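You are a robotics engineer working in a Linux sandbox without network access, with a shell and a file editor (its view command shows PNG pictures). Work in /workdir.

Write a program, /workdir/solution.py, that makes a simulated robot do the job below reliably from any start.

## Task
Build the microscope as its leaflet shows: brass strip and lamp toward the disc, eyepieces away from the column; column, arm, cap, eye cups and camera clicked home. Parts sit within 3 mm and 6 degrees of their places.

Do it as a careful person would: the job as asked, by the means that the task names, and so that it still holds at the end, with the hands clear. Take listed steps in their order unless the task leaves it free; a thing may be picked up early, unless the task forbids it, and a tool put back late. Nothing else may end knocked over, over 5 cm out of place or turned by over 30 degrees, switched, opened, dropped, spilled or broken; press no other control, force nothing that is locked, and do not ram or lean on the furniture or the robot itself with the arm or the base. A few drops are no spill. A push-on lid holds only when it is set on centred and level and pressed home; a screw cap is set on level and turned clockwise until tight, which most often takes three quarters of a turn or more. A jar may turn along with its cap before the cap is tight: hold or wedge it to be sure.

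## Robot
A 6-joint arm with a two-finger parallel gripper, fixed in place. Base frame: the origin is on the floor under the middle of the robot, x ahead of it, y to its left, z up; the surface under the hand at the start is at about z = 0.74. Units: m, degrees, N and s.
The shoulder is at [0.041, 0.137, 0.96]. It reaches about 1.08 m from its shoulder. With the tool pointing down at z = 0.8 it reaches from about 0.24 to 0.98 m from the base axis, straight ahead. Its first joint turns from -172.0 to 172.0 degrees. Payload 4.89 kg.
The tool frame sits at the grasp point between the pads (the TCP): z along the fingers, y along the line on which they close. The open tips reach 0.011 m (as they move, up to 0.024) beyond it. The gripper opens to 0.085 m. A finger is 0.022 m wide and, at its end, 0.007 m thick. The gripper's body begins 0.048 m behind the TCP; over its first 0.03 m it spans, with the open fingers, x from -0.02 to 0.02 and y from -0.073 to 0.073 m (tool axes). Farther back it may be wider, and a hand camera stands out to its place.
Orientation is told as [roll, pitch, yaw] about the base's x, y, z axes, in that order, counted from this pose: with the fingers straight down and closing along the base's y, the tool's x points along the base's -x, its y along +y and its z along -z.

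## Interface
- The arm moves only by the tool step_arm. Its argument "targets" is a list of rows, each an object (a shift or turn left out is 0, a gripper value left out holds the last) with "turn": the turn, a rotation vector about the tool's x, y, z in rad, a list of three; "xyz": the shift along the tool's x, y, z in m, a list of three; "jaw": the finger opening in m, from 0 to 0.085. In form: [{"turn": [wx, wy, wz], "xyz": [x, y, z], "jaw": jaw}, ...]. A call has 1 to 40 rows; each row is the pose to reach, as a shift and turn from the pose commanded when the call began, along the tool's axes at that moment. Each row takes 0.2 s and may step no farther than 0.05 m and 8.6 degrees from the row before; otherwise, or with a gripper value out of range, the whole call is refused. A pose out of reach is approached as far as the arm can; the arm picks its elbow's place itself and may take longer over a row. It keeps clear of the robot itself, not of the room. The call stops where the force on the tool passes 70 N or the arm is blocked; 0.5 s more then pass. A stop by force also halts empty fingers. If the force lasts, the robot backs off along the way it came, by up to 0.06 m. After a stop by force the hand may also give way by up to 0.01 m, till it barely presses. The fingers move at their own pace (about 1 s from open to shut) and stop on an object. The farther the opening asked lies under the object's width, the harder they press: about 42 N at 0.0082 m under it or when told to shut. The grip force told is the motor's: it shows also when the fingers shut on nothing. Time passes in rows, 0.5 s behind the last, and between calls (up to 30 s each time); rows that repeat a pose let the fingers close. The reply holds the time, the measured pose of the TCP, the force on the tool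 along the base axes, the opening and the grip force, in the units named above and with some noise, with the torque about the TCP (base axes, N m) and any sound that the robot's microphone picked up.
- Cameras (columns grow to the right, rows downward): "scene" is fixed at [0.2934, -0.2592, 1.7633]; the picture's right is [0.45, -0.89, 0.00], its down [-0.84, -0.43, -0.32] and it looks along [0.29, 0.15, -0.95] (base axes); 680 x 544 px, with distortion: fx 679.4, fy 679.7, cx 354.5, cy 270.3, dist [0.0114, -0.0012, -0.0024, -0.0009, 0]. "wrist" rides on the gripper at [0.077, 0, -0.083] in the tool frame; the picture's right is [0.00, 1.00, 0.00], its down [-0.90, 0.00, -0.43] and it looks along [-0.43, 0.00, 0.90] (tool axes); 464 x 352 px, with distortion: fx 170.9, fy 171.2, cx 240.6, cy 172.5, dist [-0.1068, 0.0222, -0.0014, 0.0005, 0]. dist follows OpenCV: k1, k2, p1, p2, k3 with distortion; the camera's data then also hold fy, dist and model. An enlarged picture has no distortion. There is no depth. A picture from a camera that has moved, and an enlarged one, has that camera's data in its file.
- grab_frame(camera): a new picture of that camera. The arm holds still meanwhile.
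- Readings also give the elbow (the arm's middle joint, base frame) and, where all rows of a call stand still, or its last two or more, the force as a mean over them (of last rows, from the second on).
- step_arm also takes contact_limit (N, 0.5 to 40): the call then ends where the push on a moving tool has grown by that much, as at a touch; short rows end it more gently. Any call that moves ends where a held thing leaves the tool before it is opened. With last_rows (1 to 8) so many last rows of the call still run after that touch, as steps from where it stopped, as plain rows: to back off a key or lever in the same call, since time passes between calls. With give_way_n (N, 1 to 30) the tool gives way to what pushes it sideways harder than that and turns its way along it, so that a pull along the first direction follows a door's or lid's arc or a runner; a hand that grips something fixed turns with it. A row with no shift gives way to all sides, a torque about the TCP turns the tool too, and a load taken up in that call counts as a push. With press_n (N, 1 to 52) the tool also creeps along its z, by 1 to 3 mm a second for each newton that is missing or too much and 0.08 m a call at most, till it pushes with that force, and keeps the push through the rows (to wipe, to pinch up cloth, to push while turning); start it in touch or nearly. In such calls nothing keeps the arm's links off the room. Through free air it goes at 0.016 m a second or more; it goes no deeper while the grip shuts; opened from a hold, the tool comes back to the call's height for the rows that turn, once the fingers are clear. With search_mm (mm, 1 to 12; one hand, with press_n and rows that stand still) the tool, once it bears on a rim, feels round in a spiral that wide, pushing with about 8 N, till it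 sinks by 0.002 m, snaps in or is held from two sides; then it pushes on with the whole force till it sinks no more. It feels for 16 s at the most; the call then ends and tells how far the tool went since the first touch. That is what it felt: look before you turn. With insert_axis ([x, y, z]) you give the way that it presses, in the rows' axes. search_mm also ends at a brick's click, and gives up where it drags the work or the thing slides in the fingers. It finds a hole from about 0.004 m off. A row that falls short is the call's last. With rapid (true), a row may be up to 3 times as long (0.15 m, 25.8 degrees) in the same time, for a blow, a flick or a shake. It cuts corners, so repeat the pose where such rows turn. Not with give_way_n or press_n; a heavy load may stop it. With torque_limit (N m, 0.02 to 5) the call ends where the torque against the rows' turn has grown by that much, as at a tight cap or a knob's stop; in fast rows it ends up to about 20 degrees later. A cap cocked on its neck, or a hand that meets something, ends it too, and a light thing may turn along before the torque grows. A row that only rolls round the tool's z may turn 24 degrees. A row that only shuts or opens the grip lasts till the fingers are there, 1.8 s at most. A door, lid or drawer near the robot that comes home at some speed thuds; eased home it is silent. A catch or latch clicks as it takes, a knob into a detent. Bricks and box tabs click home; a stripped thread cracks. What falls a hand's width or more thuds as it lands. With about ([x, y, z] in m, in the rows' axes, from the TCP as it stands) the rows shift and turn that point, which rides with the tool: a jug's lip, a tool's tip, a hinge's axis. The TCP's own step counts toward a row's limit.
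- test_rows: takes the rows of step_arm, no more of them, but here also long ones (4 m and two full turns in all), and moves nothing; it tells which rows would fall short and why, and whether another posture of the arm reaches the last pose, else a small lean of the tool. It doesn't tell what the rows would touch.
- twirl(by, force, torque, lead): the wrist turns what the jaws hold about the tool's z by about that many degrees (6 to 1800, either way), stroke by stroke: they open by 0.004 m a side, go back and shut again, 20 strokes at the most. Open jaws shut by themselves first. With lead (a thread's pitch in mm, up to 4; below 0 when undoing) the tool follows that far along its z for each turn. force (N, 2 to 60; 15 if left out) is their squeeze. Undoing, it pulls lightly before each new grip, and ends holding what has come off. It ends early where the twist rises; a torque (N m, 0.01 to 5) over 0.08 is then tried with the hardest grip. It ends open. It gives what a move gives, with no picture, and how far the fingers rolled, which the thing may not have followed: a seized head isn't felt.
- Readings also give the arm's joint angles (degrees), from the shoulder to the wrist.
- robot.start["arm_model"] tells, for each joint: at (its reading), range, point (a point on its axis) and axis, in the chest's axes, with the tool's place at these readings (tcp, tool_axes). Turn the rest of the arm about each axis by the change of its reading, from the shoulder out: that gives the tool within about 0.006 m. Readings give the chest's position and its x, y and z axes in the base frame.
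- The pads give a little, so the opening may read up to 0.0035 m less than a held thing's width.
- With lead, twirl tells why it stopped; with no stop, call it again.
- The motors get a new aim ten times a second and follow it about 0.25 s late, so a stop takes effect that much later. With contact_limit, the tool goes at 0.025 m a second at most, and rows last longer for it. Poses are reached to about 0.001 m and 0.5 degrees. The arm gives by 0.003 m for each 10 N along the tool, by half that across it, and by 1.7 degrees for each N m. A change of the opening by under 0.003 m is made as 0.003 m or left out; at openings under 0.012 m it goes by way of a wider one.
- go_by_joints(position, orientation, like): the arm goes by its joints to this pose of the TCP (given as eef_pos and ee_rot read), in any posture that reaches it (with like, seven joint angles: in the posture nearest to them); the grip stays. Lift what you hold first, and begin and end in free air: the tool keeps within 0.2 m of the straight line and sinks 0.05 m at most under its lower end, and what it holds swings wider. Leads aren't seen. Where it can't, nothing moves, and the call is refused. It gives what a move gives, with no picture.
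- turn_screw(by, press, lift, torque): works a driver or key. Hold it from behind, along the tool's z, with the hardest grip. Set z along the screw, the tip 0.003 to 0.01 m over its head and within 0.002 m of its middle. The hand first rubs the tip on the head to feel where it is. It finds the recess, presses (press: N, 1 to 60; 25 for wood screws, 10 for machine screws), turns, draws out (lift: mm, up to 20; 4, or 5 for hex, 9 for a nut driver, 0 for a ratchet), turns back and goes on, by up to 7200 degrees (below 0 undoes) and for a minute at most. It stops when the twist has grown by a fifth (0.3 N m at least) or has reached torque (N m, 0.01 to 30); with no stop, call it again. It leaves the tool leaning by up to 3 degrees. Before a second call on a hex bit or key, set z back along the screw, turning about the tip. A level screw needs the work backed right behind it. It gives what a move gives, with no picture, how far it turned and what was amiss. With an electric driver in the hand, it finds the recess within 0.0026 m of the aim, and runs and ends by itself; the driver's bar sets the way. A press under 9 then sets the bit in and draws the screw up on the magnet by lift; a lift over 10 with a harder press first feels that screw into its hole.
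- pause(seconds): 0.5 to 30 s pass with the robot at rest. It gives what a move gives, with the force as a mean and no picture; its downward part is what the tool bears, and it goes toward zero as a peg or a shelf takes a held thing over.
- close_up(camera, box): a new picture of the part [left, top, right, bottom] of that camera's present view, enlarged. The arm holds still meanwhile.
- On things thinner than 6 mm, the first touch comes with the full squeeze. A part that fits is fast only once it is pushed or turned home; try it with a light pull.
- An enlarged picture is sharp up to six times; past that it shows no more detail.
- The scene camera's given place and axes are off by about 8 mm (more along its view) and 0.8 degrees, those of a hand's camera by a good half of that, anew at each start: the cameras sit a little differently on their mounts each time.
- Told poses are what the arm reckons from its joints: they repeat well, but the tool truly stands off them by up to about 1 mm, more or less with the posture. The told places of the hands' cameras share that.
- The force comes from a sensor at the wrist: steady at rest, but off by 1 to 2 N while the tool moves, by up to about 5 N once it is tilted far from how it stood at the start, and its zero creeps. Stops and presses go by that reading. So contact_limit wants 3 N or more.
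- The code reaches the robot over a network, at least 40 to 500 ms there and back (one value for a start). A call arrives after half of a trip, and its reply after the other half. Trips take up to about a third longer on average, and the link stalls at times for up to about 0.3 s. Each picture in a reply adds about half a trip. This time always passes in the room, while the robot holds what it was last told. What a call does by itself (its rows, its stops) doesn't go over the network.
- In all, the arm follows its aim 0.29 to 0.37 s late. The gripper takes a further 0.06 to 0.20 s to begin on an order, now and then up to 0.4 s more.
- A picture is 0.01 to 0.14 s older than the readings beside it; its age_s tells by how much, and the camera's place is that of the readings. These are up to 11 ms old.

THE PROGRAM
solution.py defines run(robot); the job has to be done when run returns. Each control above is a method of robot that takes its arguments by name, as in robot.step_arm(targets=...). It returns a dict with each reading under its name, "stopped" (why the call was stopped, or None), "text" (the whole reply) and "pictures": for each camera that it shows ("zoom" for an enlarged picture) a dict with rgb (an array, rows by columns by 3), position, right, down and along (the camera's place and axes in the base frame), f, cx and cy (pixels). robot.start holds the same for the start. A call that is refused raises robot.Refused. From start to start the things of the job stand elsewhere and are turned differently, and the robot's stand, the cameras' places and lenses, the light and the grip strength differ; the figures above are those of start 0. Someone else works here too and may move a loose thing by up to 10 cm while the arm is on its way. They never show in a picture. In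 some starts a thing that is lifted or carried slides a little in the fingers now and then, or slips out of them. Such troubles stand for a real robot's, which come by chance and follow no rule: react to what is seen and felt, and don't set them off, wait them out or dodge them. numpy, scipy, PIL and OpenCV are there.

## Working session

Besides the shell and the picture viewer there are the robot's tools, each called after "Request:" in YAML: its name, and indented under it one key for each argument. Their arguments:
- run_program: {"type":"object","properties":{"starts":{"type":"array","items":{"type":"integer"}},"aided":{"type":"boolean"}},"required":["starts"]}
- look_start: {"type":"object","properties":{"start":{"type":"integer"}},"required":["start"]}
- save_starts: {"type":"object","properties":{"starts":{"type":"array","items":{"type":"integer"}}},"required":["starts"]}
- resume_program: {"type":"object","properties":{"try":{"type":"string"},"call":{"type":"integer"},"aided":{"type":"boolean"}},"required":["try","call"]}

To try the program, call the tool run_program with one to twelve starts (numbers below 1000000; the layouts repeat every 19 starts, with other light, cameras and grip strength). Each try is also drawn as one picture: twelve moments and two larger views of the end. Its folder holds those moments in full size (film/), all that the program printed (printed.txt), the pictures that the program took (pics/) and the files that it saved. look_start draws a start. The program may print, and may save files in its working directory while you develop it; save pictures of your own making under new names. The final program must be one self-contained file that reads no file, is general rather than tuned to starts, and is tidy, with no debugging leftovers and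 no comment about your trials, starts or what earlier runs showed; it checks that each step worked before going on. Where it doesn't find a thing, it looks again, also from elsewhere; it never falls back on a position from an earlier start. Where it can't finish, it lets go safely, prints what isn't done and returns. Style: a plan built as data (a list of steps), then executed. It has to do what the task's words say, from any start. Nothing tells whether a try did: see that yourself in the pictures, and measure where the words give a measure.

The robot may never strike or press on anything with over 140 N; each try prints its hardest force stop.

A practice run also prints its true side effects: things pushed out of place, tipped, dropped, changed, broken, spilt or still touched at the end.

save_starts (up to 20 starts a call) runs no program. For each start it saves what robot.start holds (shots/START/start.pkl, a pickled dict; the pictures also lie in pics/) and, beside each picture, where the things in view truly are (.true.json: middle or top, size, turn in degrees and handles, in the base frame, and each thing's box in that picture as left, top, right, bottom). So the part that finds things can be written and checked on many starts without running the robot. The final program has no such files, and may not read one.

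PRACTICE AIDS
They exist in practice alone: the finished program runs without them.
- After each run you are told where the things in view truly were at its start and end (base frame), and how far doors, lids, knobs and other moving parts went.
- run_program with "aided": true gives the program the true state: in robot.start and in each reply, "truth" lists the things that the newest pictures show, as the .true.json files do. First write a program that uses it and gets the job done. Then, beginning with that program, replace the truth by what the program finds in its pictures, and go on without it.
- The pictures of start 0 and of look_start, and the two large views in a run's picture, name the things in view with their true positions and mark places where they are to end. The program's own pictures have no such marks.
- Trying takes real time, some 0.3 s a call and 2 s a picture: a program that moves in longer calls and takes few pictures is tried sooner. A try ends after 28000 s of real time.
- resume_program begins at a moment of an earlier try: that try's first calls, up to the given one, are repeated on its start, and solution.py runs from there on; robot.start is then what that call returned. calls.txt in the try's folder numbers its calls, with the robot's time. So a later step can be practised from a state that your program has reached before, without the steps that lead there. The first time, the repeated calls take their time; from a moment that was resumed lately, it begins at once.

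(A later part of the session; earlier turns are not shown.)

```bash
cd /workdir && cat src/20_parts.py src/30_robot.py
```

```text
# ---------------------------------------------------------------------------
# The kit (mm; each part's z is its axis, with the origin at its underside)
# ---------------------------------------------------------------------------

def at(x=0.0, y=0.0, z=0.0):
    return shift(x * MM, y * MM, z * MM)


def tube(outer, inner, low, high, tone, place=None):
    return lathe((inner, low, tone), (outer, low, tone), (outer, high, tone), (inner, high, tone),
                 (inner, low, tone), place=place)


@dataclass(frozen=True)
class Site:
    """Where the pads may take a part: the point between them, the width there, the angle of the
    closing line from the part's x, how far the tips reach past the point, a cost, and the line's slope."""
    point: tuple
    width: float
    across: float = 0.0
    bite: float = 9.0
    cost: float = 0.0
    slope: float = 0.0


@dataclass(eq=False)
class Kind:
    """A kind of thing. `sides` is its symmetry about z (0: round); `rests` are the turns in which
    it can lie besides standing; `reversible` things are the same upside down."""
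    name: str
    shape: Shape
    sides: int = 1
    sites: tuple = ()
    rests: tuple = ()
    reversible: bool = False

    def flip(self, axis=X):
        """The pose of the part turned over about its middle."""
        return pose(self.shape.middle) @ turn(axis, 180) @ pose(-self.shape.middle)

    def twins(self):
        """The poses of the part that look like itself."""
        count = self.sides or 24
        spins = [turn(Z, 360 * k / count) for k in range(count)]
        return spins + [spin @ self.flip() for spin in spins if self.reversible]

    def canonical(self, place):
        """Of the poses that look alike, the one that points up; for a tilted round part, with its x level."""
        if self.reversible and place[2, 2] < 0:
            place = place @ self.flip()
        if self.sides == 0 and abs(place[2, 2]) < 0.9999:
            level = unit(np.cross(Z, place[:3, 2]))
            place = pose(place[:3, 3], np.c_[level, np.cross(place[:3, 2], level), place[:3, 2]])
        return place


def all_round(sides, *sites):
    """The sites, repeated for each closing line of a square or round part."""
    angles = (0, 90) if sides else range(0, 180, 15)
    return tuple(Site(tuple(apply(turn(Z, a), s.point)), s.width, a, s.bite, s.cost) for s in sites for a in angles)


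ON_SIDE, UPSIDE_DOWN = turn(X, 90), turn(X, 180)
EYE_TUBES = [at(x, -24.9, 72.8) @ turn(X, 30) for x in (-31, 31)]

FOOT = Kind("foot", Shape(
    block(85, 110, 19.8, 0, 16.3, WHITE, bevel=2.4),
    block(22.9, 22.9, 4.9, 14, 49.6, WHITE, hole=(10.25, 16), place=at(0, 75.1)),
    tube(33, 30.6, 16, 18.4, METAL, place=at(0, -20)),
    block(12.8, 12.8, 2.5, 15, 29.9, DARK, hole=(7.35, 16), place=at(64, -20))))
DISC = Kind("stage disc", Shape(lathe((0, 0, DARK), (28.8, 0, DARK), (28.8, 10.8, DARK), (0, 10.8, DARK))),
            0, all_round(0, Site((0, 0, 7.5), 58, bite=3.0)), reversible=True)
LAMP = Kind("lamp", Shape(
    block(6.85, 6.85, 0.3, 0, 52, DARK),
    lathe((0, -13.9, METAL), (8.5, -13.9, METAL), (8.5, 7, METAL), (12, 14.1, METAL), (12, 18.2, METAL),
          (0, 18.2, METAL), place=at(0, 0, 55.8) @ turn(Y, -120))),
    1, (Site((6, 0, 58), 18, 90, 7.0), *(Site((-2, 0, 54.8), 32, 0, bite, 0.5, 30) for bite in (4.0, 7.0)),
        *(Site((0, 0, z), 14, across, bite, 0.2) for z in (24, 30, 36) for across in (0, 90) for bite in (4.0, 8.0))),
    (turn(X, 90) @ turn(Z, -9), turn(X, -90) @ turn(Z, 9), turn(Y, 80), turn(Y, -75)))
COLUMN = Kind("column", Shape(
    block(9.9, 9.9, 0.5, 0, 190, METAL), block(5, 0.1, 0, 39, 177.6, BRASS, place=at(0, -9.9))),
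    1, all_round(4, Site((0, 0, 172), 20, bite=12.0), Site((0, 0, 130), 20, bite=7.0, cost=0.5)),
    tuple(ON_SIDE @ turn(Z, a) for a in (0, 90, 180, 270)))
SLEEVE = Kind("sleeve", Shape(block(16.95, 16.95, 2.8, 0, 45, DARK, hole=(10.45, 0))),
              4, all_round(4, *(Site((0, y, z), 34, cost=abs(y) / 40) for y in (0, -7, 7) for z in (33, 12))),
              (ON_SIDE,), True)
ARM = Kind("focus arm", Shape(
    block(21.95, 21.95, 4.6, 0, 42, WHITE, hole=(10.3, 0)),
    block(16.95, 23, 2.8, 2, 32.2, WHITE, place=at(0, -43.9)),
    tube(32.3, 24.35, 0, 24.2, WHITE, place=at(0, -95)),
    *(lathe((5.7, 17, DARK), (5.7, 24.9, DARK), (14.7, 24.9, DARK), (14.7, 38.3, DARK), (0, 38.3, DARK),
            place=at(0, -41, 18.2) @ turn(Y, a)) for a in (90, -90))),
    1, (*(Site((0, y, z), 44, cost=abs(y) / 40) for y in (0, -8, 8) for z in (30, 12)),
        Site((0, -41, 18), 77, cost=2.0)),
    (turn(X, 170), turn(Y, 90), turn(Y, -90)))
CAP = Kind("column cap", Shape(
    block(13.9, 13.9, 2.7, -7.6, 0, DARK, hole=(10.3, -7.6), place=UPSIDE_DOWN),
    block(13.9, 13.9, 2.7, 7.6, 15.9, DARK, bevel=1.8)),
    4, all_round(4, Site((0, 0, 9), 28, bite=5.5)), (UPSIDE_DOWN, ON_SIDE))
ZOOM = Kind("zoom body", Shape(lathe(
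    (0, 0, DARK), (21.3, 0, DARK), (21.3, 11, DARK), (24, 11, WHITE), (24, 41.8, WHITE), (27.7, 41.8, DARK),
    (27.7, 53.7, WHITE), (27.7, 69.9, WHITE), (17.5, 69.9, WHITE), (16.35, 68.6, WHITE), (16.35, 53.7, GLASS),
    (0, 53.7, GLASS))),
    0, all_round(0, Site((0, 0, 58), 55.4, bite=10.0), Site((0, 0, 62), 55.4, bite=6.0, cost=0.3)),
    (turn(X, 83), turn(X, 50), UPSIDE_DOWN))
HEAD = Kind("binocular head", Shape(
    lathe((0, 0, METAL), (16, 0, METAL), (16, 14, METAL)),
    block(48, 27.9, 11.5, 14, 47.1, WHITE, bevel=3.6),
    tube(14.45, 12.65, 47, 62.5, DARK, place=at(0, 12.1)),
    *(tube(14.45, 12.65, -38, 0, DARK, place=mouth) for mouth in EYE_TUBES)),
    1, (Site((0, 0, 38), 56, 90, 8.0), Site((0, 0, 41), 56, 90, 6.0, 0.3), Site((0, 12, 57), 29, 0, 6.0, 2.0),
        Site((0, 12, 57), 29, 90, 6.0, 2.0), Site((0, 0, 7), 32, 0, 6.0, 3.0),
        *(Site((x, -20, 64.3), 29, 0, bite, 2.5) for x in (-31, 31) for bite in (5.0, 9.0)),
        *(Site((x, 0, z), 56, 90, 8.0, 2.5) for x in (-36, 36) for z in (25, 32))),
    (*(turn(X, a) for a in (-53, 53, -90, 79, -156, 150)), *(turn(Y, a) for a in (24, -24, 90, -90))))
EYEPIECE = Kind("eyepiece", Shape(lathe(
    (0, 0, METAL), (11.45, 0, METAL), (11.45, 19.9, DARK), (15.07, 19.9, DARK), (15.07, 30.5, WHITE),
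    (15.07, 32.75, DARK), (15.07, 36.85, DARK), (13.06, 37.95, DARK), (13.06, 42, DARK), (9, 42, GLASS), (0, 42, GLASS))),
    0, all_round(0, Site((0, 0, 28), 30, bite=5.0), Site((0, 0, 31), 30, bite=3.0, cost=0.5)),
    (ON_SIDE, turn(X, 80), UPSIDE_DOWN))
CUP = Kind("eye cup", Shape(lathe((13.9, 0, DARK), (16.55, 0, DARK), (16.55, 14, DARK), (13.4, 14, DARK), (13.9, 0, DARK))),
           0, all_round(0, Site((0, 0, 8), 33, bite=5.0)), (ON_SIDE,), True)
ADAPTER = Kind("camera adapter", Shape(lathe(
    (0, 0, METAL), (10.9, 0, METAL), (10.9, 13.9, METAL), (14.6, 13.9, METAL), (14.6, 35.9, METAL),
    (12.05, 35.9, METAL), (12.05, 39.8, METAL), (11.1, 40.9, METAL), (8, 40.9, GLASS), (0, 40.9, GLASS))),
    0, all_round(0, Site((0, 0, 28), 29.2)), (ON_SIDE, UPSIDE_DOWN))
CAMERA = Kind("camera", Shape(
    tube(16.1, 12.4, 0, 6, DARK), block(19.85, 19.85, 5.4, 6, 39.9, BLUE, bevel=1.0),
    lathe((12, 39.9, DARK), (12, 40.1, DARK), (0, 40.1, DARK))),
    4, all_round(4, Site((0, 0, 28), 40)), (ON_SIDE, UPSIDE_DOWN))

HOLDERS = Shape(block(21.9, 21.9, 3.1, 8, 33.4, DARK, hole=(10.5, 8), place=at(-270, 95)),
                block(17.9, 17.9, 3, 8, 19.4, DARK, hole=(7.5, 8), place=at(-340, 85)))
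BOARD = Shape(block(380, 150, 12, 0, 8, GREEN), *HOLDERS.lofts)
COLUMN_HOLDER = at(-270, 95, 8)
LEAFLET = Shape(block(212, 1.5, 0, 0, 307, WHITE, place=turn(X, -30)))
BEHIND_LEAFLET = Shape(block(212, 104, 0, -100, 307, WHITE, place=turn(X, -30) @ at(y=100)))
TABLE, BOARD_TOP = 0.740, 0.748


# ---------------------------------------------------------------------------
# The robot: hand, kinematics and motion
# ---------------------------------------------------------------------------

OPEN = 0.085
TOOL_DOWN = np.diag([-1.0, 1.0, -1.0, 1.0])
EYE = (0.077, 0, -0.083)
ROW_LIMIT = 40


def knuckle_of(jaw):
    """The joint of a finger with its link, as tool (y, z) in mm."""
    y = jaw / MM / 2 + 8
    return np.array([y, -79 + np.sqrt(60 ** 2 - (y - 13.2) ** 2)])


def tip_of(jaw):
    """How far the finger tips reach beyond the TCP."""
    return (knuckle_of(jaw)[1] + 43) * MM


def link(a, b, radius, half_x):
    """A bar with round ends between two points of the tool's y-z plane."""
    along = np.r_[0, unit(np.subtract(b, a))]
    place = pose(np.r_[0, np.add(a, b) / 2] * MM, np.c_[along, np.cross(X, along), X])
    return block(np.linalg.norm(np.subtract(b, a)) / 2 + radius, radius, radius, -half_x, half_x, DARK, place=place)


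@functools.lru_cache(None)
def fingers_shape(jaw_mm):
    half, tip, knuckle = jaw_mm / 2, tip_of(jaw_mm * MM) / MM, knuckle_of(jaw_mm * MM)
    lean = np.arctan2(knuckle[0] - 13.2, knuckle[1] + 79)
    crank = (30.6, -85.5) + 31.7 * np.array([np.cos(0.555 - lean), np.sin(0.555 - lean)])
    heel = knuckle + (18, -7)
    finger = [block(11, 3.5, 0, tip - 37.5, tip, DARK, place=at(0, half + 3.5)),
              block(7.5, 3.8, 0, tip - 43, tip - 6, DARK, place=at(0, half + 10.8)),
              link((13.2, -79), knuckle, 6.5, 17.5), link(knuckle, heel, 7, 13.5), link(heel, crank, 7, 13.5)]
    mirrored = [Loft(loft.rings, turn(Z, 180) @ loft.place) for loft in finger]
    palm = Loft([(0, 0, 0, -104, DARK), (19.5, 42, 3, -104, DARK), (19.5, 42, 3, -82, DARK),
                 (15, 17, 3, -48, DARK), (0, 0, 0, -48, DARK)])
    return Shape(*finger, *mirrored, palm)


HAND_BODY = Shape(
    lathe((0, -200, DARK), (39, -200, DARK), (39, -102, DARK), (0, -102, DARK)),
    block(11, 19, 0, -126, -84, DARK, place=at(-46)),
    block(14, 14, 0, -28, 1, DARK, place=at(77, 0, -83) @ turn(Y, -25.5)),
    block(22, 7, 0, -7, 7, DARK, place=at(54, 0, -116) @ turn(Y, -20)))
PAD_POINTS = 96


@functools.lru_cache(None)
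def hand_points(jaw_mm):
    """Points all over the hand, in the tool frame, those of the pads first."""
    shape, tip = fingers_shape(jaw_mm), tip_of(jaw_mm * MM)
    pads = [(x * MM, side * (jaw_mm / 2 + y) * MM, tip - z * MM) for side in (1, -1) for y in (0, 7)
            for x in (-11, -4, 4, 11) for z in (0, 6, 12, 19, 28, 37)]
    links = np.r_[shape.surface(800), HAND_BODY.surface(500)]
    return np.r_[pads, links[links[:, 2] < tip - 12 * MM]]


class Kinematics:
    """Closed-form joints of the arm, in the posture (elbow up, wrist unflipped) in which it starts."""

    def __init__(self, start):
        model = start["arm_model"]
        points, axes = np.array(model["point"]), np.array(model["axis"])
        side = axes[1]
        self.base = points[0] + start["chest position"]
        self.offset = (points[6] - points[0]) @ side
        flat = points - np.outer(points @ side, side)
        self.upper, self.fore = np.linalg.norm(flat[3] - flat[1]), np.linalg.norm(flat[4] - flat[3])
        centre = points[5] + axes[5] * ((points[6] - points[5]) @ axes[5])
        self.wrist, self.tool = np.linalg.norm(centre - points[5]), np.linalg.norm(model["tcp"] - centre)
        self.ranges = np.array(model["range"])[[0, 1, 3, 4, 5, 6]]

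    def _wrist_frame(self, position, pointing):
        centre = position - self.tool * pointing - self.base
        turned = np.arctan2(centre[1], centre[0]) - np.arcsin(min(1.0, self.offset / np.hypot(*centre[:2])))
        out, side = np.array([np.cos(turned), np.sin(turned), 0]), np.array([-np.sin(turned), np.cos(turned), 0])
        pitch = np.arctan2(-pointing @ out, -pointing[2])
        return centre, turned, out, side, pitch, np.cos(pitch) * out - np.sin(pitch) * Z

    def roll(self, tool):
        link_axis = self._wrist_frame(tool[:3, 3], tool[:3, 2])[-1]
        return np.degrees(np.arctan2(tool[:3, 0] @ np.cross(link_axis, tool[:3, 2]), -tool[:3, 0] @ link_axis))

    def with_roll(self, position, pointing, roll):
        x = -self._wrist_frame(position, pointing)[-1]
        return pose(position, np.c_[x, np.cross(pointing, x), pointing]) @ turn(Z, roll)

    def solve(self, tool):
        """(degrees left to the nearest limit, balls (x, y, z, radius) that cover wrist and forearm)."""
        centre, turned, out, side, pitch, link_axis = self._wrist_frame(tool[:3, 3], tool[:3, 2])
        joint = centre - self.wrist * link_axis
        ahead, up = joint @ out, joint[2]
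        cosine = (ahead ** 2 + up ** 2 - self.upper ** 2 - self.fore ** 2) / (2 * self.upper * self.fore)
        elbow = np.arccos(np.clip(cosine, -1, 1))
        shoulder = np.arctan2(ahead, up) - np.arctan2(self.fore * np.sin(elbow), self.upper + self.fore * np.cos(elbow))
        sideways = np.degrees(np.arcsin(np.clip(-tool[:3, 2] @ side, -1, 1)))
        joints = np.r_[np.degrees([turned, shoulder, elbow, shoulder + elbow - pitch]), 90 + sideways, self.roll(tool)]
        room = min((joints - self.ranges[:, 0]).min(), (self.ranges[:, 1] - joints).min(),
                   joints[2] - 14, 72 - abs(sideways), 215 - joints[3])
        bend = self.upper * (np.sin(shoulder) * out + np.cos(shoulder) * Z)
        end = joint - self.offset * side
        balls = [(centre, 0.06), (centre + 0.03 * link_axis, 0.05), (joint, 0.06), (joint - 0.05 * link_axis, 0.05),
                 (end, 0.06), ((end + joint) / 2, 0.05), *((end + (bend - end) * k / 5, 0.055) for k in range(1, 5))]
        return room, np.array([np.r_[self.base + point, radius] for point, radius in balls])

    def between(self, a, b, step=0.02, degrees=6.0):
        """Poses from a to b, straight in place and even in the last joint; a itself is left out."""
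        first, last = self.roll(a), self.roll(b)
        lean = vector_of(swing(a[:3, 2], b[:3, 2]))

        def pose_at(s):
            return self.with_roll(a[:3, 3] + s * (b[:3, 3] - a[:3, 3]), rotation_of(s * lean) @ a[:3, 2],
                                  first + s * (last - first))
        probes = [pose_at(s) for s in np.linspace(0, 1, 7)]
        fastest = 6 * max(np.degrees(np.linalg.norm(vector_of(inverse(p) @ q))) for p, q in zip(probes, probes[1:]))
        count = int(np.ceil(max(np.linalg.norm(b[:3, 3] - a[:3, 3]) / step, fastest / degrees, 1)))
        return [pose_at(k / count) for k in range(1, count + 1)]


def straight(a, b, step=0.02, degrees=6.0):
    """Poses from a to b by the shortest shift and turn; a itself is left out."""
    change = twist(inverse(a) @ b)
    count = int(np.ceil(max(np.linalg.norm(change[:3]) / step, np.degrees(np.linalg.norm(change[3:])) / degrees, 1)))
    return [nudged(a, change * k / count) for k in range(1, count + 1)]


class Arm:
    """Moves the tool through poses of the base frame. Rows count from the pose last commanded,
    which is reckoned along in `aim`."""

    def __init__(self, robot):
        self.robot = robot
        self.kinematics = Kinematics(robot.start)
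        self.reading = robot.start
        self.aim = self.tool
        self.clicks = 0

    @property
    def tool(self):
        turned = Rotation.from_euler("xyz", self.reading["ee_rot"], degrees=True).as_matrix()
        return pose(self.reading["eef_pos"], turned) @ TOOL_DOWN

    @property
    def jaw(self):
        return float(np.clip(self.reading["width"], 0, OPEN))

    @property
    def force(self):
        return np.array(self.reading["force"])

    @property
    def lost_hold(self):
        return "left the tool" in str(self.reading["stopped"]) or self.reading["finger_force"] < 2

    def _note(self, reading):
        self.reading = reading
        heard = reading["text"].partition("heard")[2]
        self.clicks += "snap" in heard or "click" in heard
        _DEV['t'] = reading['time']  #DEV
        extra = [l for l in reading['text'].split('\n') if l.split(':')[0] not in ('time', 'eef_pos', 'ee_rot', 'force', 'mean force', 'wrist_torque', 'width', 'finger_force', 'joint angles', 'elbow', 'chest position', 'chest axes') and 'joints allow' not in l and 'as much as was asked' not in l and l.strip()]  #DEV
        if extra: log('      >>', ' / '.join(extra)[:300], self.force)  #DEV

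    def follow(self, poses, jaw=None, **options):
        """Runs the poses as rows; tells whether they all ran."""
        for first in range(0, len(poses), ROW_LIMIT):
            part = poses[first:first + ROW_LIMIT]
            changes = [twist(inverse(self.aim) @ p) for p in part]
            rows = [{"xyz": c[:3].tolist(), "turn": c[3:].tolist(), **({} if jaw is None else {"jaw": float(jaw)})}
                    for c in changes]
            self._note(self.robot.step_arm(targets=rows, **options))
            if self.reading["stopped"] or "press_n" in options:
                self.aim = self.tool
                return not self.reading["stopped"]
            self.aim = part[-1]
        return True

    def slide(self, target, step=0.02, **options):
        return self.follow(straight(self.aim, target, step) + [target], **options)

    def advance(self, offset, step=0.02, **options):
        return self.slide(moved(self.aim, offset), step, **options)

    def sync(self, along=(0, 0, 0)):
        """Takes the measured pose for the aim, but for the little that it lags along the last move."""
        tool, along = self.tool, np.asarray(along, float)
        self.aim = moved(tool, along * np.clip((self.aim - tool)[:3, 3] @ along, -0.7 * MM, 0.7 * MM))

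    def press(self, direction, force, rows=8, **options):
        axis = (direction @ self.aim[:3, :3]).tolist()
        return self.follow([self.aim] * rows, press_n=force, insert_axis=axis, **options)

    def ease(self, direction):
        """Backs off till the tool hardly pushes along the direction."""
        for _ in range(4):
            push = -self.force @ direction
            if push > 5:
                self.follow([moved(self.aim, -direction * max(push * 0.25, 1.5) * MM)] * 4)

    def set_jaw(self, jaw):
        self.follow([self.aim] * 3, jaw)
```

```bash
cd /workdir && cat src/40_views.py src/50_fit.py src/55_search.py
```

```text
# ---------------------------------------------------------------------------
# Pictures from the hand camera
# ---------------------------------------------------------------------------

def camera_of(picture):
    u, _, vt = np.linalg.svd(np.c_[picture["right"], picture["down"], picture["along"]])
    return pose(picture["position"], u @ vt)


def distorted_pixels(picture, camera, points):
    """Where points fall in a camera's plain picture."""
    local = apply(inverse(camera), points)
    flat = np.clip(local[:, :2] / np.maximum(local[:, 2:], 1e-3), -1.7, 1.7)
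    square = np.minimum((flat ** 2).sum(1, keepdims=True), 3.0)
    k1, k2 = picture.get("dist", (0, 0))[:2]
    return flat * (1 + k1 * square + k2 * square ** 2) * picture["f"] + (picture["cx"], picture["cy"])


class HandCamera:
    """Takes enlarged pictures and holds the camera's place on the tool, which calibration corrects."""

    def __init__(self, arm):
        self.arm = arm
        self.plain = arm.robot.start["pictures"]["wrist"]
        self.size = np.array(self.plain["rgb"].shape[1::-1])
        self.told_mount = inverse(arm.tool) @ camera_of(self.plain)
        self.mount = self.told_mount.copy()
        self.green = np.array([85.0, 120.0, 102.0])

    def look(self, points, least_zoom=1.0, margin=4):
        """A view that holds the points, pieced together from several pictures where `least_zoom` needs it."""
        pixels = distorted_pixels(self.plain, self.arm.tool @ self.mount, points)
        low, high = pixels.min(0) - margin, pixels.max(0) + margin
        grow = np.maximum(self.size / 6 - (high - low), 0) / 2
        low = np.clip(low - grow, 0, self.size * 5 / 6)
        high = np.clip(high + grow, low + self.size / 6, self.size)
        counts = np.ceil((high - low) * least_zoom / self.size).astype(int)
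        cell = (high - low) / counts
        tiles = []
        for index in itertools.product(*map(range, counts)):
            overlap = 5 * (counts > 1)
            box = np.r_[np.maximum(low + cell * index - overlap, 0), np.minimum(low + cell * index + cell + overlap, self.size)]
            tiles.append(self.arm.robot.close_up(camera="wrist", box=[int(v) for v in box])["pictures"]["zoom"])
        tool = pose(self.arm.tool[:3, 3], camera_of(tiles[0])[:3, :3] @ self.told_mount[:3, :3].T)
        return View(tiles, tool, self.arm.jaw, self)


class View:
    """An undistorted picture with the tool pose and finger opening at which it was taken."""

    def __init__(self, tiles, tool, jaw, camera):
        self.tool, self.source = tool, camera
        self.hand = [(fingers_shape(round(jaw / MM)), tool)]
        self.jaw = jaw  #DEV
        self.f = float(np.median([tile["f"] for tile in tiles]))
        scales = [self.f / tile["f"] for tile in tiles]
        starts = [-scale * np.array([tile["cx"], tile["cy"]]) for scale, tile in zip(scales, tiles)]
        ends = [start + scale * np.array(tile["rgb"].shape[1::-1]) for start, scale, tile in zip(starts, scales, tiles)]
        self.centre = -np.min(starts, 0)
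        self.size = np.round(np.max(ends, 0) + self.centre).astype(int)
        total, cover = (np.zeros((*self.size[::-1], n), np.float32) for n in (3, 1))
        for tile, scale, start in zip(tiles, scales, starts):
            warp = np.c_[scale * np.eye(2), start + self.centre]
            weight = cv2.warpAffine(np.ones(tile["rgb"].shape[:2], np.float32), warp, self.size)[..., None] > 0.99
            piece = weight * cv2.warpAffine(tile["rgb"].astype(np.float32), warp, self.size)
            shared = (weight & (cover > 0))[..., 0] & (piece.max(2) < 245)
            if shared.sum() > 100:
                piece *= (total[shared] / cover[shared]).sum(0) / piece[shared].sum(0)
            total += piece
            cover += weight
        self.rgb = total / np.maximum(cover, 1)
        self.known = cv2.erode((cover[..., 0] > 0).astype(np.uint8), np.ones((7, 7)), borderValue=0)
        self.smooth = cv2.GaussianBlur(16 * np.sqrt(self.rgb + 6), (0, 0), 0.8)
        self.grain = 3.0

    @property
    def camera(self):
        return self.tool @ self.source.mount

    @property
    def eye(self):
        return self.camera[:3, 3]

    def pixels(self, points):
        local = apply(inverse(self.camera), points)
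        return self.centre + self.f * local[..., :2] / np.maximum(local[..., 2:], 1e-3)

    def may_show(self, centre, radius):
        depth = apply(inverse(self.camera), centre)[2]
        pixel, reach = self.pixels(centre), self.f * radius / max(depth, 1e-3)
        return depth > 0 and (pixel > -reach).all() and (pixel < self.size + reach).all()

    def read(self, image, pixels):
        """The image's values at the nearest pixels; its rim's values outside it."""
        column, row = (np.clip(pixels[..., k] + 0.5, 0, self.size[k] - 1).astype(np.int32) for k in (0, 1))
        return image[row, column]

    def shows(self, points):
        return self.read(self.known, self.pixels(points)) > 0

    def hidden(self, points, others):
        """Which points are out of the picture, or behind the hand or one of the (shape, pose) pairs."""
        out = ~self.shows(points)
        for shape, place in [*self.hand, *others]:
            back = inverse(place)
            out |= shape.hides(apply(back, self.eye), apply(back, points))
        return out


# ---------------------------------------------------------------------------
# Fitting a shape to the edges in pictures
# ---------------------------------------------------------------------------

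def spread(sideways, along, tilt, spin):
    """How far a pose may be off (mm and degrees) across, along and about the z axis."""
    return np.r_[np.array([sideways, sideways, along]) * MM, np.radians([tilt, tilt, spin])]


MOUNT_SPREAD = spread(5, 7, 1, 1)
POSTURE_SPREAD = 0.25 * MM
POINT_NOISE = 1.2
UNSEEN = 0.5


def edge_peaks(view, pixels, normals, reach):
    """The offsets along the normals at which the picture has edges, and how clear each one is."""
    offsets = np.arange(-reach - 1, reach + 1.01, 0.5)
    lines = pixels[:, None] + offsets[:, None] * normals[:, None]
    along = normals[:, None, ::-1] * (1, -1)
    profile = sum(cv2.remap(view.smooth, (lines + k * along).astype(np.float32), None, cv2.INTER_LINEAR,
                            borderMode=cv2.BORDER_REPLICATE) for k in (-1.5, 0, 1.5)) / 3
    slope = np.sqrt(((profile[:, 2:] - profile[:, :-2]) ** 2).mean(2))
    before, peak, after = slope[:, :-2], slope[:, 1:-1], slope[:, 2:]
    refined = np.clip(0.25 * (before - after) / np.minimum(before - 2 * peak + after, -1e-6), -0.25, 0.25)
    return offsets[2:-2] + refined, ((peak >= before) & (peak > after)) * peak ** 2 / (peak ** 2 + view.grain ** 2)


class Sighting:
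    """A shape's visible edges in one view, with the picture's edges that lie near them."""

    def __init__(self, view, shape, place, others, count, blur):
        eye = apply(inverse(place), view.eye)
        edges, points, directions = shape.outline(eye, count, lambda points: view.shows(apply(place, points)))
        points, directions = apply(place, points), directions @ place[:3, :3].T
        seen = ~view.hidden(points, others)
        self.view, self.points = view, points[seen]
        if not seen.any():
            return
        camera, pixels = view.camera, view.pixels(self.points)
        normals = unit(view.pixels(self.points + 1e-4 * directions[seen]) - pixels)[:, ::-1] * (1, -1)
        depth = apply(inverse(camera), self.points)[:, 2:]
        self.gradient = np.c_[normals * view.f, -((pixels - view.centre) * normals).sum(1)] / depth @ camera[:3, :3].T
        self.blur = max(blur * view.f / depth.mean(), 1.0)
        self.offsets, self.clarity = edge_peaks(view, pixels, normals, int(2.5 * self.blur + 2))
        self.weights = shape.contrasts(eye, edges[seen])

    def jacobian(self, frame):
        """How the edges move along their normals as the shape shifts and turns in that frame."""
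        gradient = self.gradient @ frame[:3, :3]
        return np.c_[gradient, np.cross(apply(inverse(frame), self.points), gradient)]

    def match(self, expected):
        """For each point, where the picture's edge seems to be and how sure that is."""
        likely = self.clarity * np.exp(-0.5 * ((self.offsets - expected[:, None]) / self.blur) ** 2)
        total = likely.sum(1)
        return (likely * self.offsets).sum(1) / (total + 1e-9), total / (total + 0.15)

    def support(self):
        return (self.clarity * np.exp(-0.5 * (self.offsets / (1.3 * self.blur)) ** 2)).max(1)


def sightings(views, shape, place, others, count, blur):
    middle = apply(place, shape.middle)
    near = [view for view in views if view.may_show(middle, shape.radius)]
    seen = (Sighting(view, shape, place, others, count, blur) for view in near)
    return [s for s in seen if len(s.points) > count / 12]


def fit(shape, guess, doubt, views, others=(), blurs=(2, 1, 0.5, 0.25, 0), axes=None, count=220, calibrate=False):
    """The pose near `guess` that lays the shape's edges on those of the views. `doubt` is the guess's
    spread in `axes` (the base's if left out); with `calibrate` the camera's mount is corrected too."""
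    frame = pose(apply(guess, shape.middle), None if axes is None else axes[:3, :3])
    place, camera = guess, views[0].source
    doubts = np.r_[doubt, MOUNT_SPREAD if calibrate else np.full(6, 1e-9), np.full(3 * len(views), POSTURE_SPREAD)]
    state = np.zeros(len(doubts))
    for blur in blurs:
        seen = sightings(views, shape, place, others, count, blur * MM)
        if not seen:
            break
        pivot = pose(apply(place, shape.middle), frame[:3, :3])
        jacobians = []
        for s in seen:
            jacobian = np.zeros((len(s.points), len(doubts)))
            jacobian[:, :6], jacobian[:, 6:12] = s.jacobian(pivot), -s.jacobian(s.view.camera)
            first = 12 + 3 * views.index(s.view)
            jacobian[:, first:first + 3] = s.gradient * (len(seen) > 1)
            jacobians.append(jacobian * doubts)
        step = np.r_[np.zeros(12), state[12:]]
        state[12:] = 0
        for _ in range(5):
            information, pull = np.eye(len(doubts)), -state
            for s, jacobian in zip(seen, jacobians):
                target, sureness = s.match(jacobian @ step)
                weighted = jacobian.T * (sureness * s.weights / (POINT_NOISE * s.blur) ** 2)
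                information, pull = information + weighted @ jacobian, pull + weighted @ target
            step = np.linalg.solve(information, pull)
        state += step
        place = nudged(pivot, (step * doubts)[:6]) @ inverse(pivot) @ place
        if calibrate:
            camera.mount = nudged(camera.mount, (step * doubts)[6:12])
    return place


def support(shape, place, views, others=(), blur=0.3):
    """The share of the shape's visible edges that the views show; 0 where it is out of sight."""
    seen = sightings(views, shape, place, others, 200, blur * MM)
    return sum(s.support() @ s.weights for s in seen) / (sum(s.weights.sum() for s in seen) + 1e-9)


def refit(shape, guess, views, others, usual, wide, axes=None):
    """(support in the last view, pose) of a shape that is most likely within `usual` of the guess, and at
    worst within `wide`. Where the shape is hidden, the guess stands, with a support that proves nothing."""
    if not sightings(views[-1:], shape, guess, others, 200, 0):
        log('    refit: hidden')  #DEV
        return UNSEEN, guess
    near = fit(shape, guess, usual, views, others, (1, 0.5, 0.25, 0, 0), axes, 320)
    far = fit(shape, guess, wide, views, others, (4, 2.5, 1.5, 0.8, 0.4, 0, 0), axes, 320)
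    near_support, far_support = (support(shape, place, views[-1:], others) for place in (near, far))
    log(f'    refit near {near_support:.2f} {show(guess, near, shape, axes)} far {far_support:.2f} {show(guess, far, shape, axes)}')  #DEV
    return (near_support, near) if near_support > 0.87 * far_support else (far_support, far)


# ---------------------------------------------------------------------------
# Searching pictures for a shape
# ---------------------------------------------------------------------------

DIRECTIONS = 8


def ramp(values, low, high):
    return np.clip((values - low) / (high - low), 0, 1)


def greenish(rgb):
    return (rgb[..., 1] > 1.13 * rgb[..., 0] + 2) & (rgb[..., 1] > 0.98 * rgb[..., 2]) & (rgb[..., 1] < 1.35 * rgb[..., 2])


def colours(view):
    """(lightness, redness, blueness) of each pixel, as logarithms relative to the board's green."""
    rgb = cv2.GaussianBlur(view.rgb, (0, 0), 0.8)
    board = greenish(rgb) & (view.known > 0)
    if board.mean() > 0.03:
        view.source.green = np.median(rgb[board], axis=0)
    ratio = np.log((rgb + 4) / (view.source.green + 4))
    return ratio.mean(2), ratio[..., 0] - ratio[..., 1], ratio[..., 2] - ratio[..., 1]


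def tone_maps(view):
    """How well each pixel suits each tone."""
    light, red, blue = colours(view)
    grey = ramp(red, 0.05, 0.15) * ramp(red, 0.55, 0.4)
    dark = ramp(light, 0.15, -0.05) * ramp(blue - red, 0.6, 0.4) * ramp(red, 0.6, 0.45)
    maps = {WHITE: grey * ramp(light, -0.6, -0.1) * (0.5 + 0.5 * ramp(blue - red, -0.36, -0.27)),
            DARK: dark * np.maximum(np.maximum(grey, ramp(light, -0.7, -1.1)), ramp(blue, 0.1, 0.2)),
            BLUE: ramp(blue - red, 0.3, 0.7),
            METAL: 0.85 * ramp(red, 0.55, 0.4) * ramp(blue - red, 0.6, 0.4),
            GLASS: 0.5 + 0.5 * ramp(blue - red, -0.1, 0.1) * ramp(blue, 0.1, 0.2),
            BRASS: ramp(blue, -0.05, -0.2) * ramp(light, 0.4, 0.0),
            GREEN: ramp(red, 0.17, 0.08) * ramp(blue, 0.2, 0.1)}
    return [maps[tone] for tone in sorted(maps)]


def edge_maps(view, reach):
    """For each direction, how near each pixel is to a clear edge that runs that way."""
    dx, dy = (cv2.Sobel(view.smooth, cv2.CV_32F, *order) / 8 for order in ((1, 0), (0, 1)))
    across = np.arctan2(2 * (dx * dy).mean(2), (dx * dx - dy * dy).mean(2)) / 2
    square = (dx * dx + dy * dy).mean(2)
    clarity = square / (square + view.grain ** 2) * view.known
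    disc = cv2.getStructuringElement(cv2.MORPH_ELLIPSE, (2 * int(reach * 0.7) + 1,) * 2)
    suits = (clarity * np.sin(across - k * np.pi / DIRECTIONS) ** 16 for k in range(DIRECTIONS))
    return [cv2.GaussianBlur(cv2.dilate(suit.astype(np.float32), disc), (0, 0), reach / 2) for suit in suits]


def silhouette(view, things):
    mask = np.zeros(view.known.shape, np.uint8)
    for shape, place in things:
        points = apply(place, shape.points)
        front = (apply(inverse(view.camera), points)[:, 2] > 0.01)[shape.quads].all(1)
        front &= shape.facing(apply(inverse(place), view.eye)) > 0
        for quad in np.round(view.pixels(points)[shape.quads[front]]).astype(np.int32):
            cv2.fillConvexPoly(mask, quad, 1)
    return mask > 0


@functools.lru_cache(None)
def aspect(shape, direction):
    """Edge points with their directions, and surface points with their tones, as seen from a direction."""
    eye = shape.middle + 0.4 * unit(direction)
    _, points, directions = shape.outline(eye, 56)
    faces, patches = shape.patches(eye, 28)
    return points, directions, patches, shape.tones[faces]


class Evidence:
    """A view's edge and tone maps, stacked into one picture, with the known things blanked."""

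    def __init__(self, view, reach):
        self.view, self.tones = view, np.array(tone_maps(view), np.float32)
        self.maps = np.concatenate([edge_maps(view, reach), self.tones])
        self.blank(view.hand)

    def blank(self, things):
        self.maps[:, silhouette(self.view, things) | (self.view.known == 0)] = 0.35

    def scores(self, shape, rotation, middles):
        """How well the shape, turned so, suits each of some neighbouring places; NaN out of the picture."""
        view, camera, centre = self.view, self.view.camera, middles.mean(0)
        pixels = view.pixels(middles)
        inside = ((pixels > 10) & (pixels < view.size - 10)).all(1)
        out = np.full(len(middles), np.nan)
        if not inside.any():
            return out
        direction = tuple(np.round(4 * unit(view.eye - centre) @ rotation))
        points, directions, patches, tones = aspect(shape, direction)
        offsets = (np.r_[points, patches] - shape.middle) @ rotation.T
        along = offsets[:len(points)] + centre
        along = view.pixels(along + 1e-4 * directions @ rotation.T) - view.pixels(along)
        layers = np.r_[np.round(np.arctan2(along[:, 1], along[:, 0]) * DIRECTIONS / np.pi) % DIRECTIONS, DIRECTIONS + tones]
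        local, offsets = apply(inverse(camera), middles[inside]).astype(np.float32), (offsets @ camera[:3, :3]).astype(np.float32)
        scale = np.float32(view.f) / (local[:, 2:] + offsets[:, 2])
        columns = (local[:, :1] + offsets[:, 0]) * scale + np.float32(view.centre[0])
        rows = np.clip((local[:, 1:2] + offsets[:, 1]) * scale + np.float32(view.centre[1]), 0, int(view.size[1]) - 1)
        values = cv2.remap(self.maps.reshape(-1, view.size[0]), columns, rows + (layers * view.size[1]).astype(np.float32),
                           cv2.INTER_NEAREST, borderMode=cv2.BORDER_REPLICATE)
        out[inside] = values[:, :len(points)].mean(1) * values[:, len(points):].mean(1)
        return out


def search(shape, evidence, spots, turns, keep):
    """The likeliest poses of a shape that rests, in one of the turns, on one of the spots."""
    keys = np.floor(spots[:, :2] / 0.12) @ (1000, 1)
    cells = [np.flatnonzero(keys == key) for key in np.unique(keys)]
    table = np.zeros((len(turns), len(spots)))
    heights = [-((shape.points - shape.middle) @ turned[2, :3]).min() for turned in turns]
    for row, turned, height in zip(table, turns, heights):
        for cell in cells:
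            scores = np.array([e.scores(shape, turned[:3, :3], spots[cell] + height * Z) for e in evidence])
            row[cell] = np.nansum(scores, 0) / (np.isfinite(scores).sum(0) + 0.3)
    found = []
    for _ in range(keep):
        k, spot = np.unravel_index(table.argmax(), table.shape)
        if table[k, spot] <= 0:
            break
        found.append(pose(spots[spot] + heights[k] * Z) @ turns[k] @ pose(-shape.middle))
        near = np.linalg.norm(spots - spots[spot], axis=1) < 0.6 * shape.radius
        alike = np.array([np.trace(turned[:3, :3].T @ turns[k][:3, :3]) > 2.4 for turned in turns])
        table[np.ix_(alike, near)] = 0
        table[:, near] *= 0.85
    return found


def likeness(shape, place, evidence, others):
    """How well edges and tones bear out a pose, from 0 to 1."""
    tones = []
    for e in evidence:
        faces, points = shape.patches(apply(inverse(place), e.view.eye), 60)
        seen = ~e.view.hidden(apply(place, points), others)
        column, row = np.round(e.view.pixels(apply(place, points[seen]))).astype(int).T
        tones += list(e.tones[shape.tones[faces[seen]], row, column])
    return support(shape, place, [e.view for e in evidence], others) * sum(tones) / (len(tones) + 3)
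```

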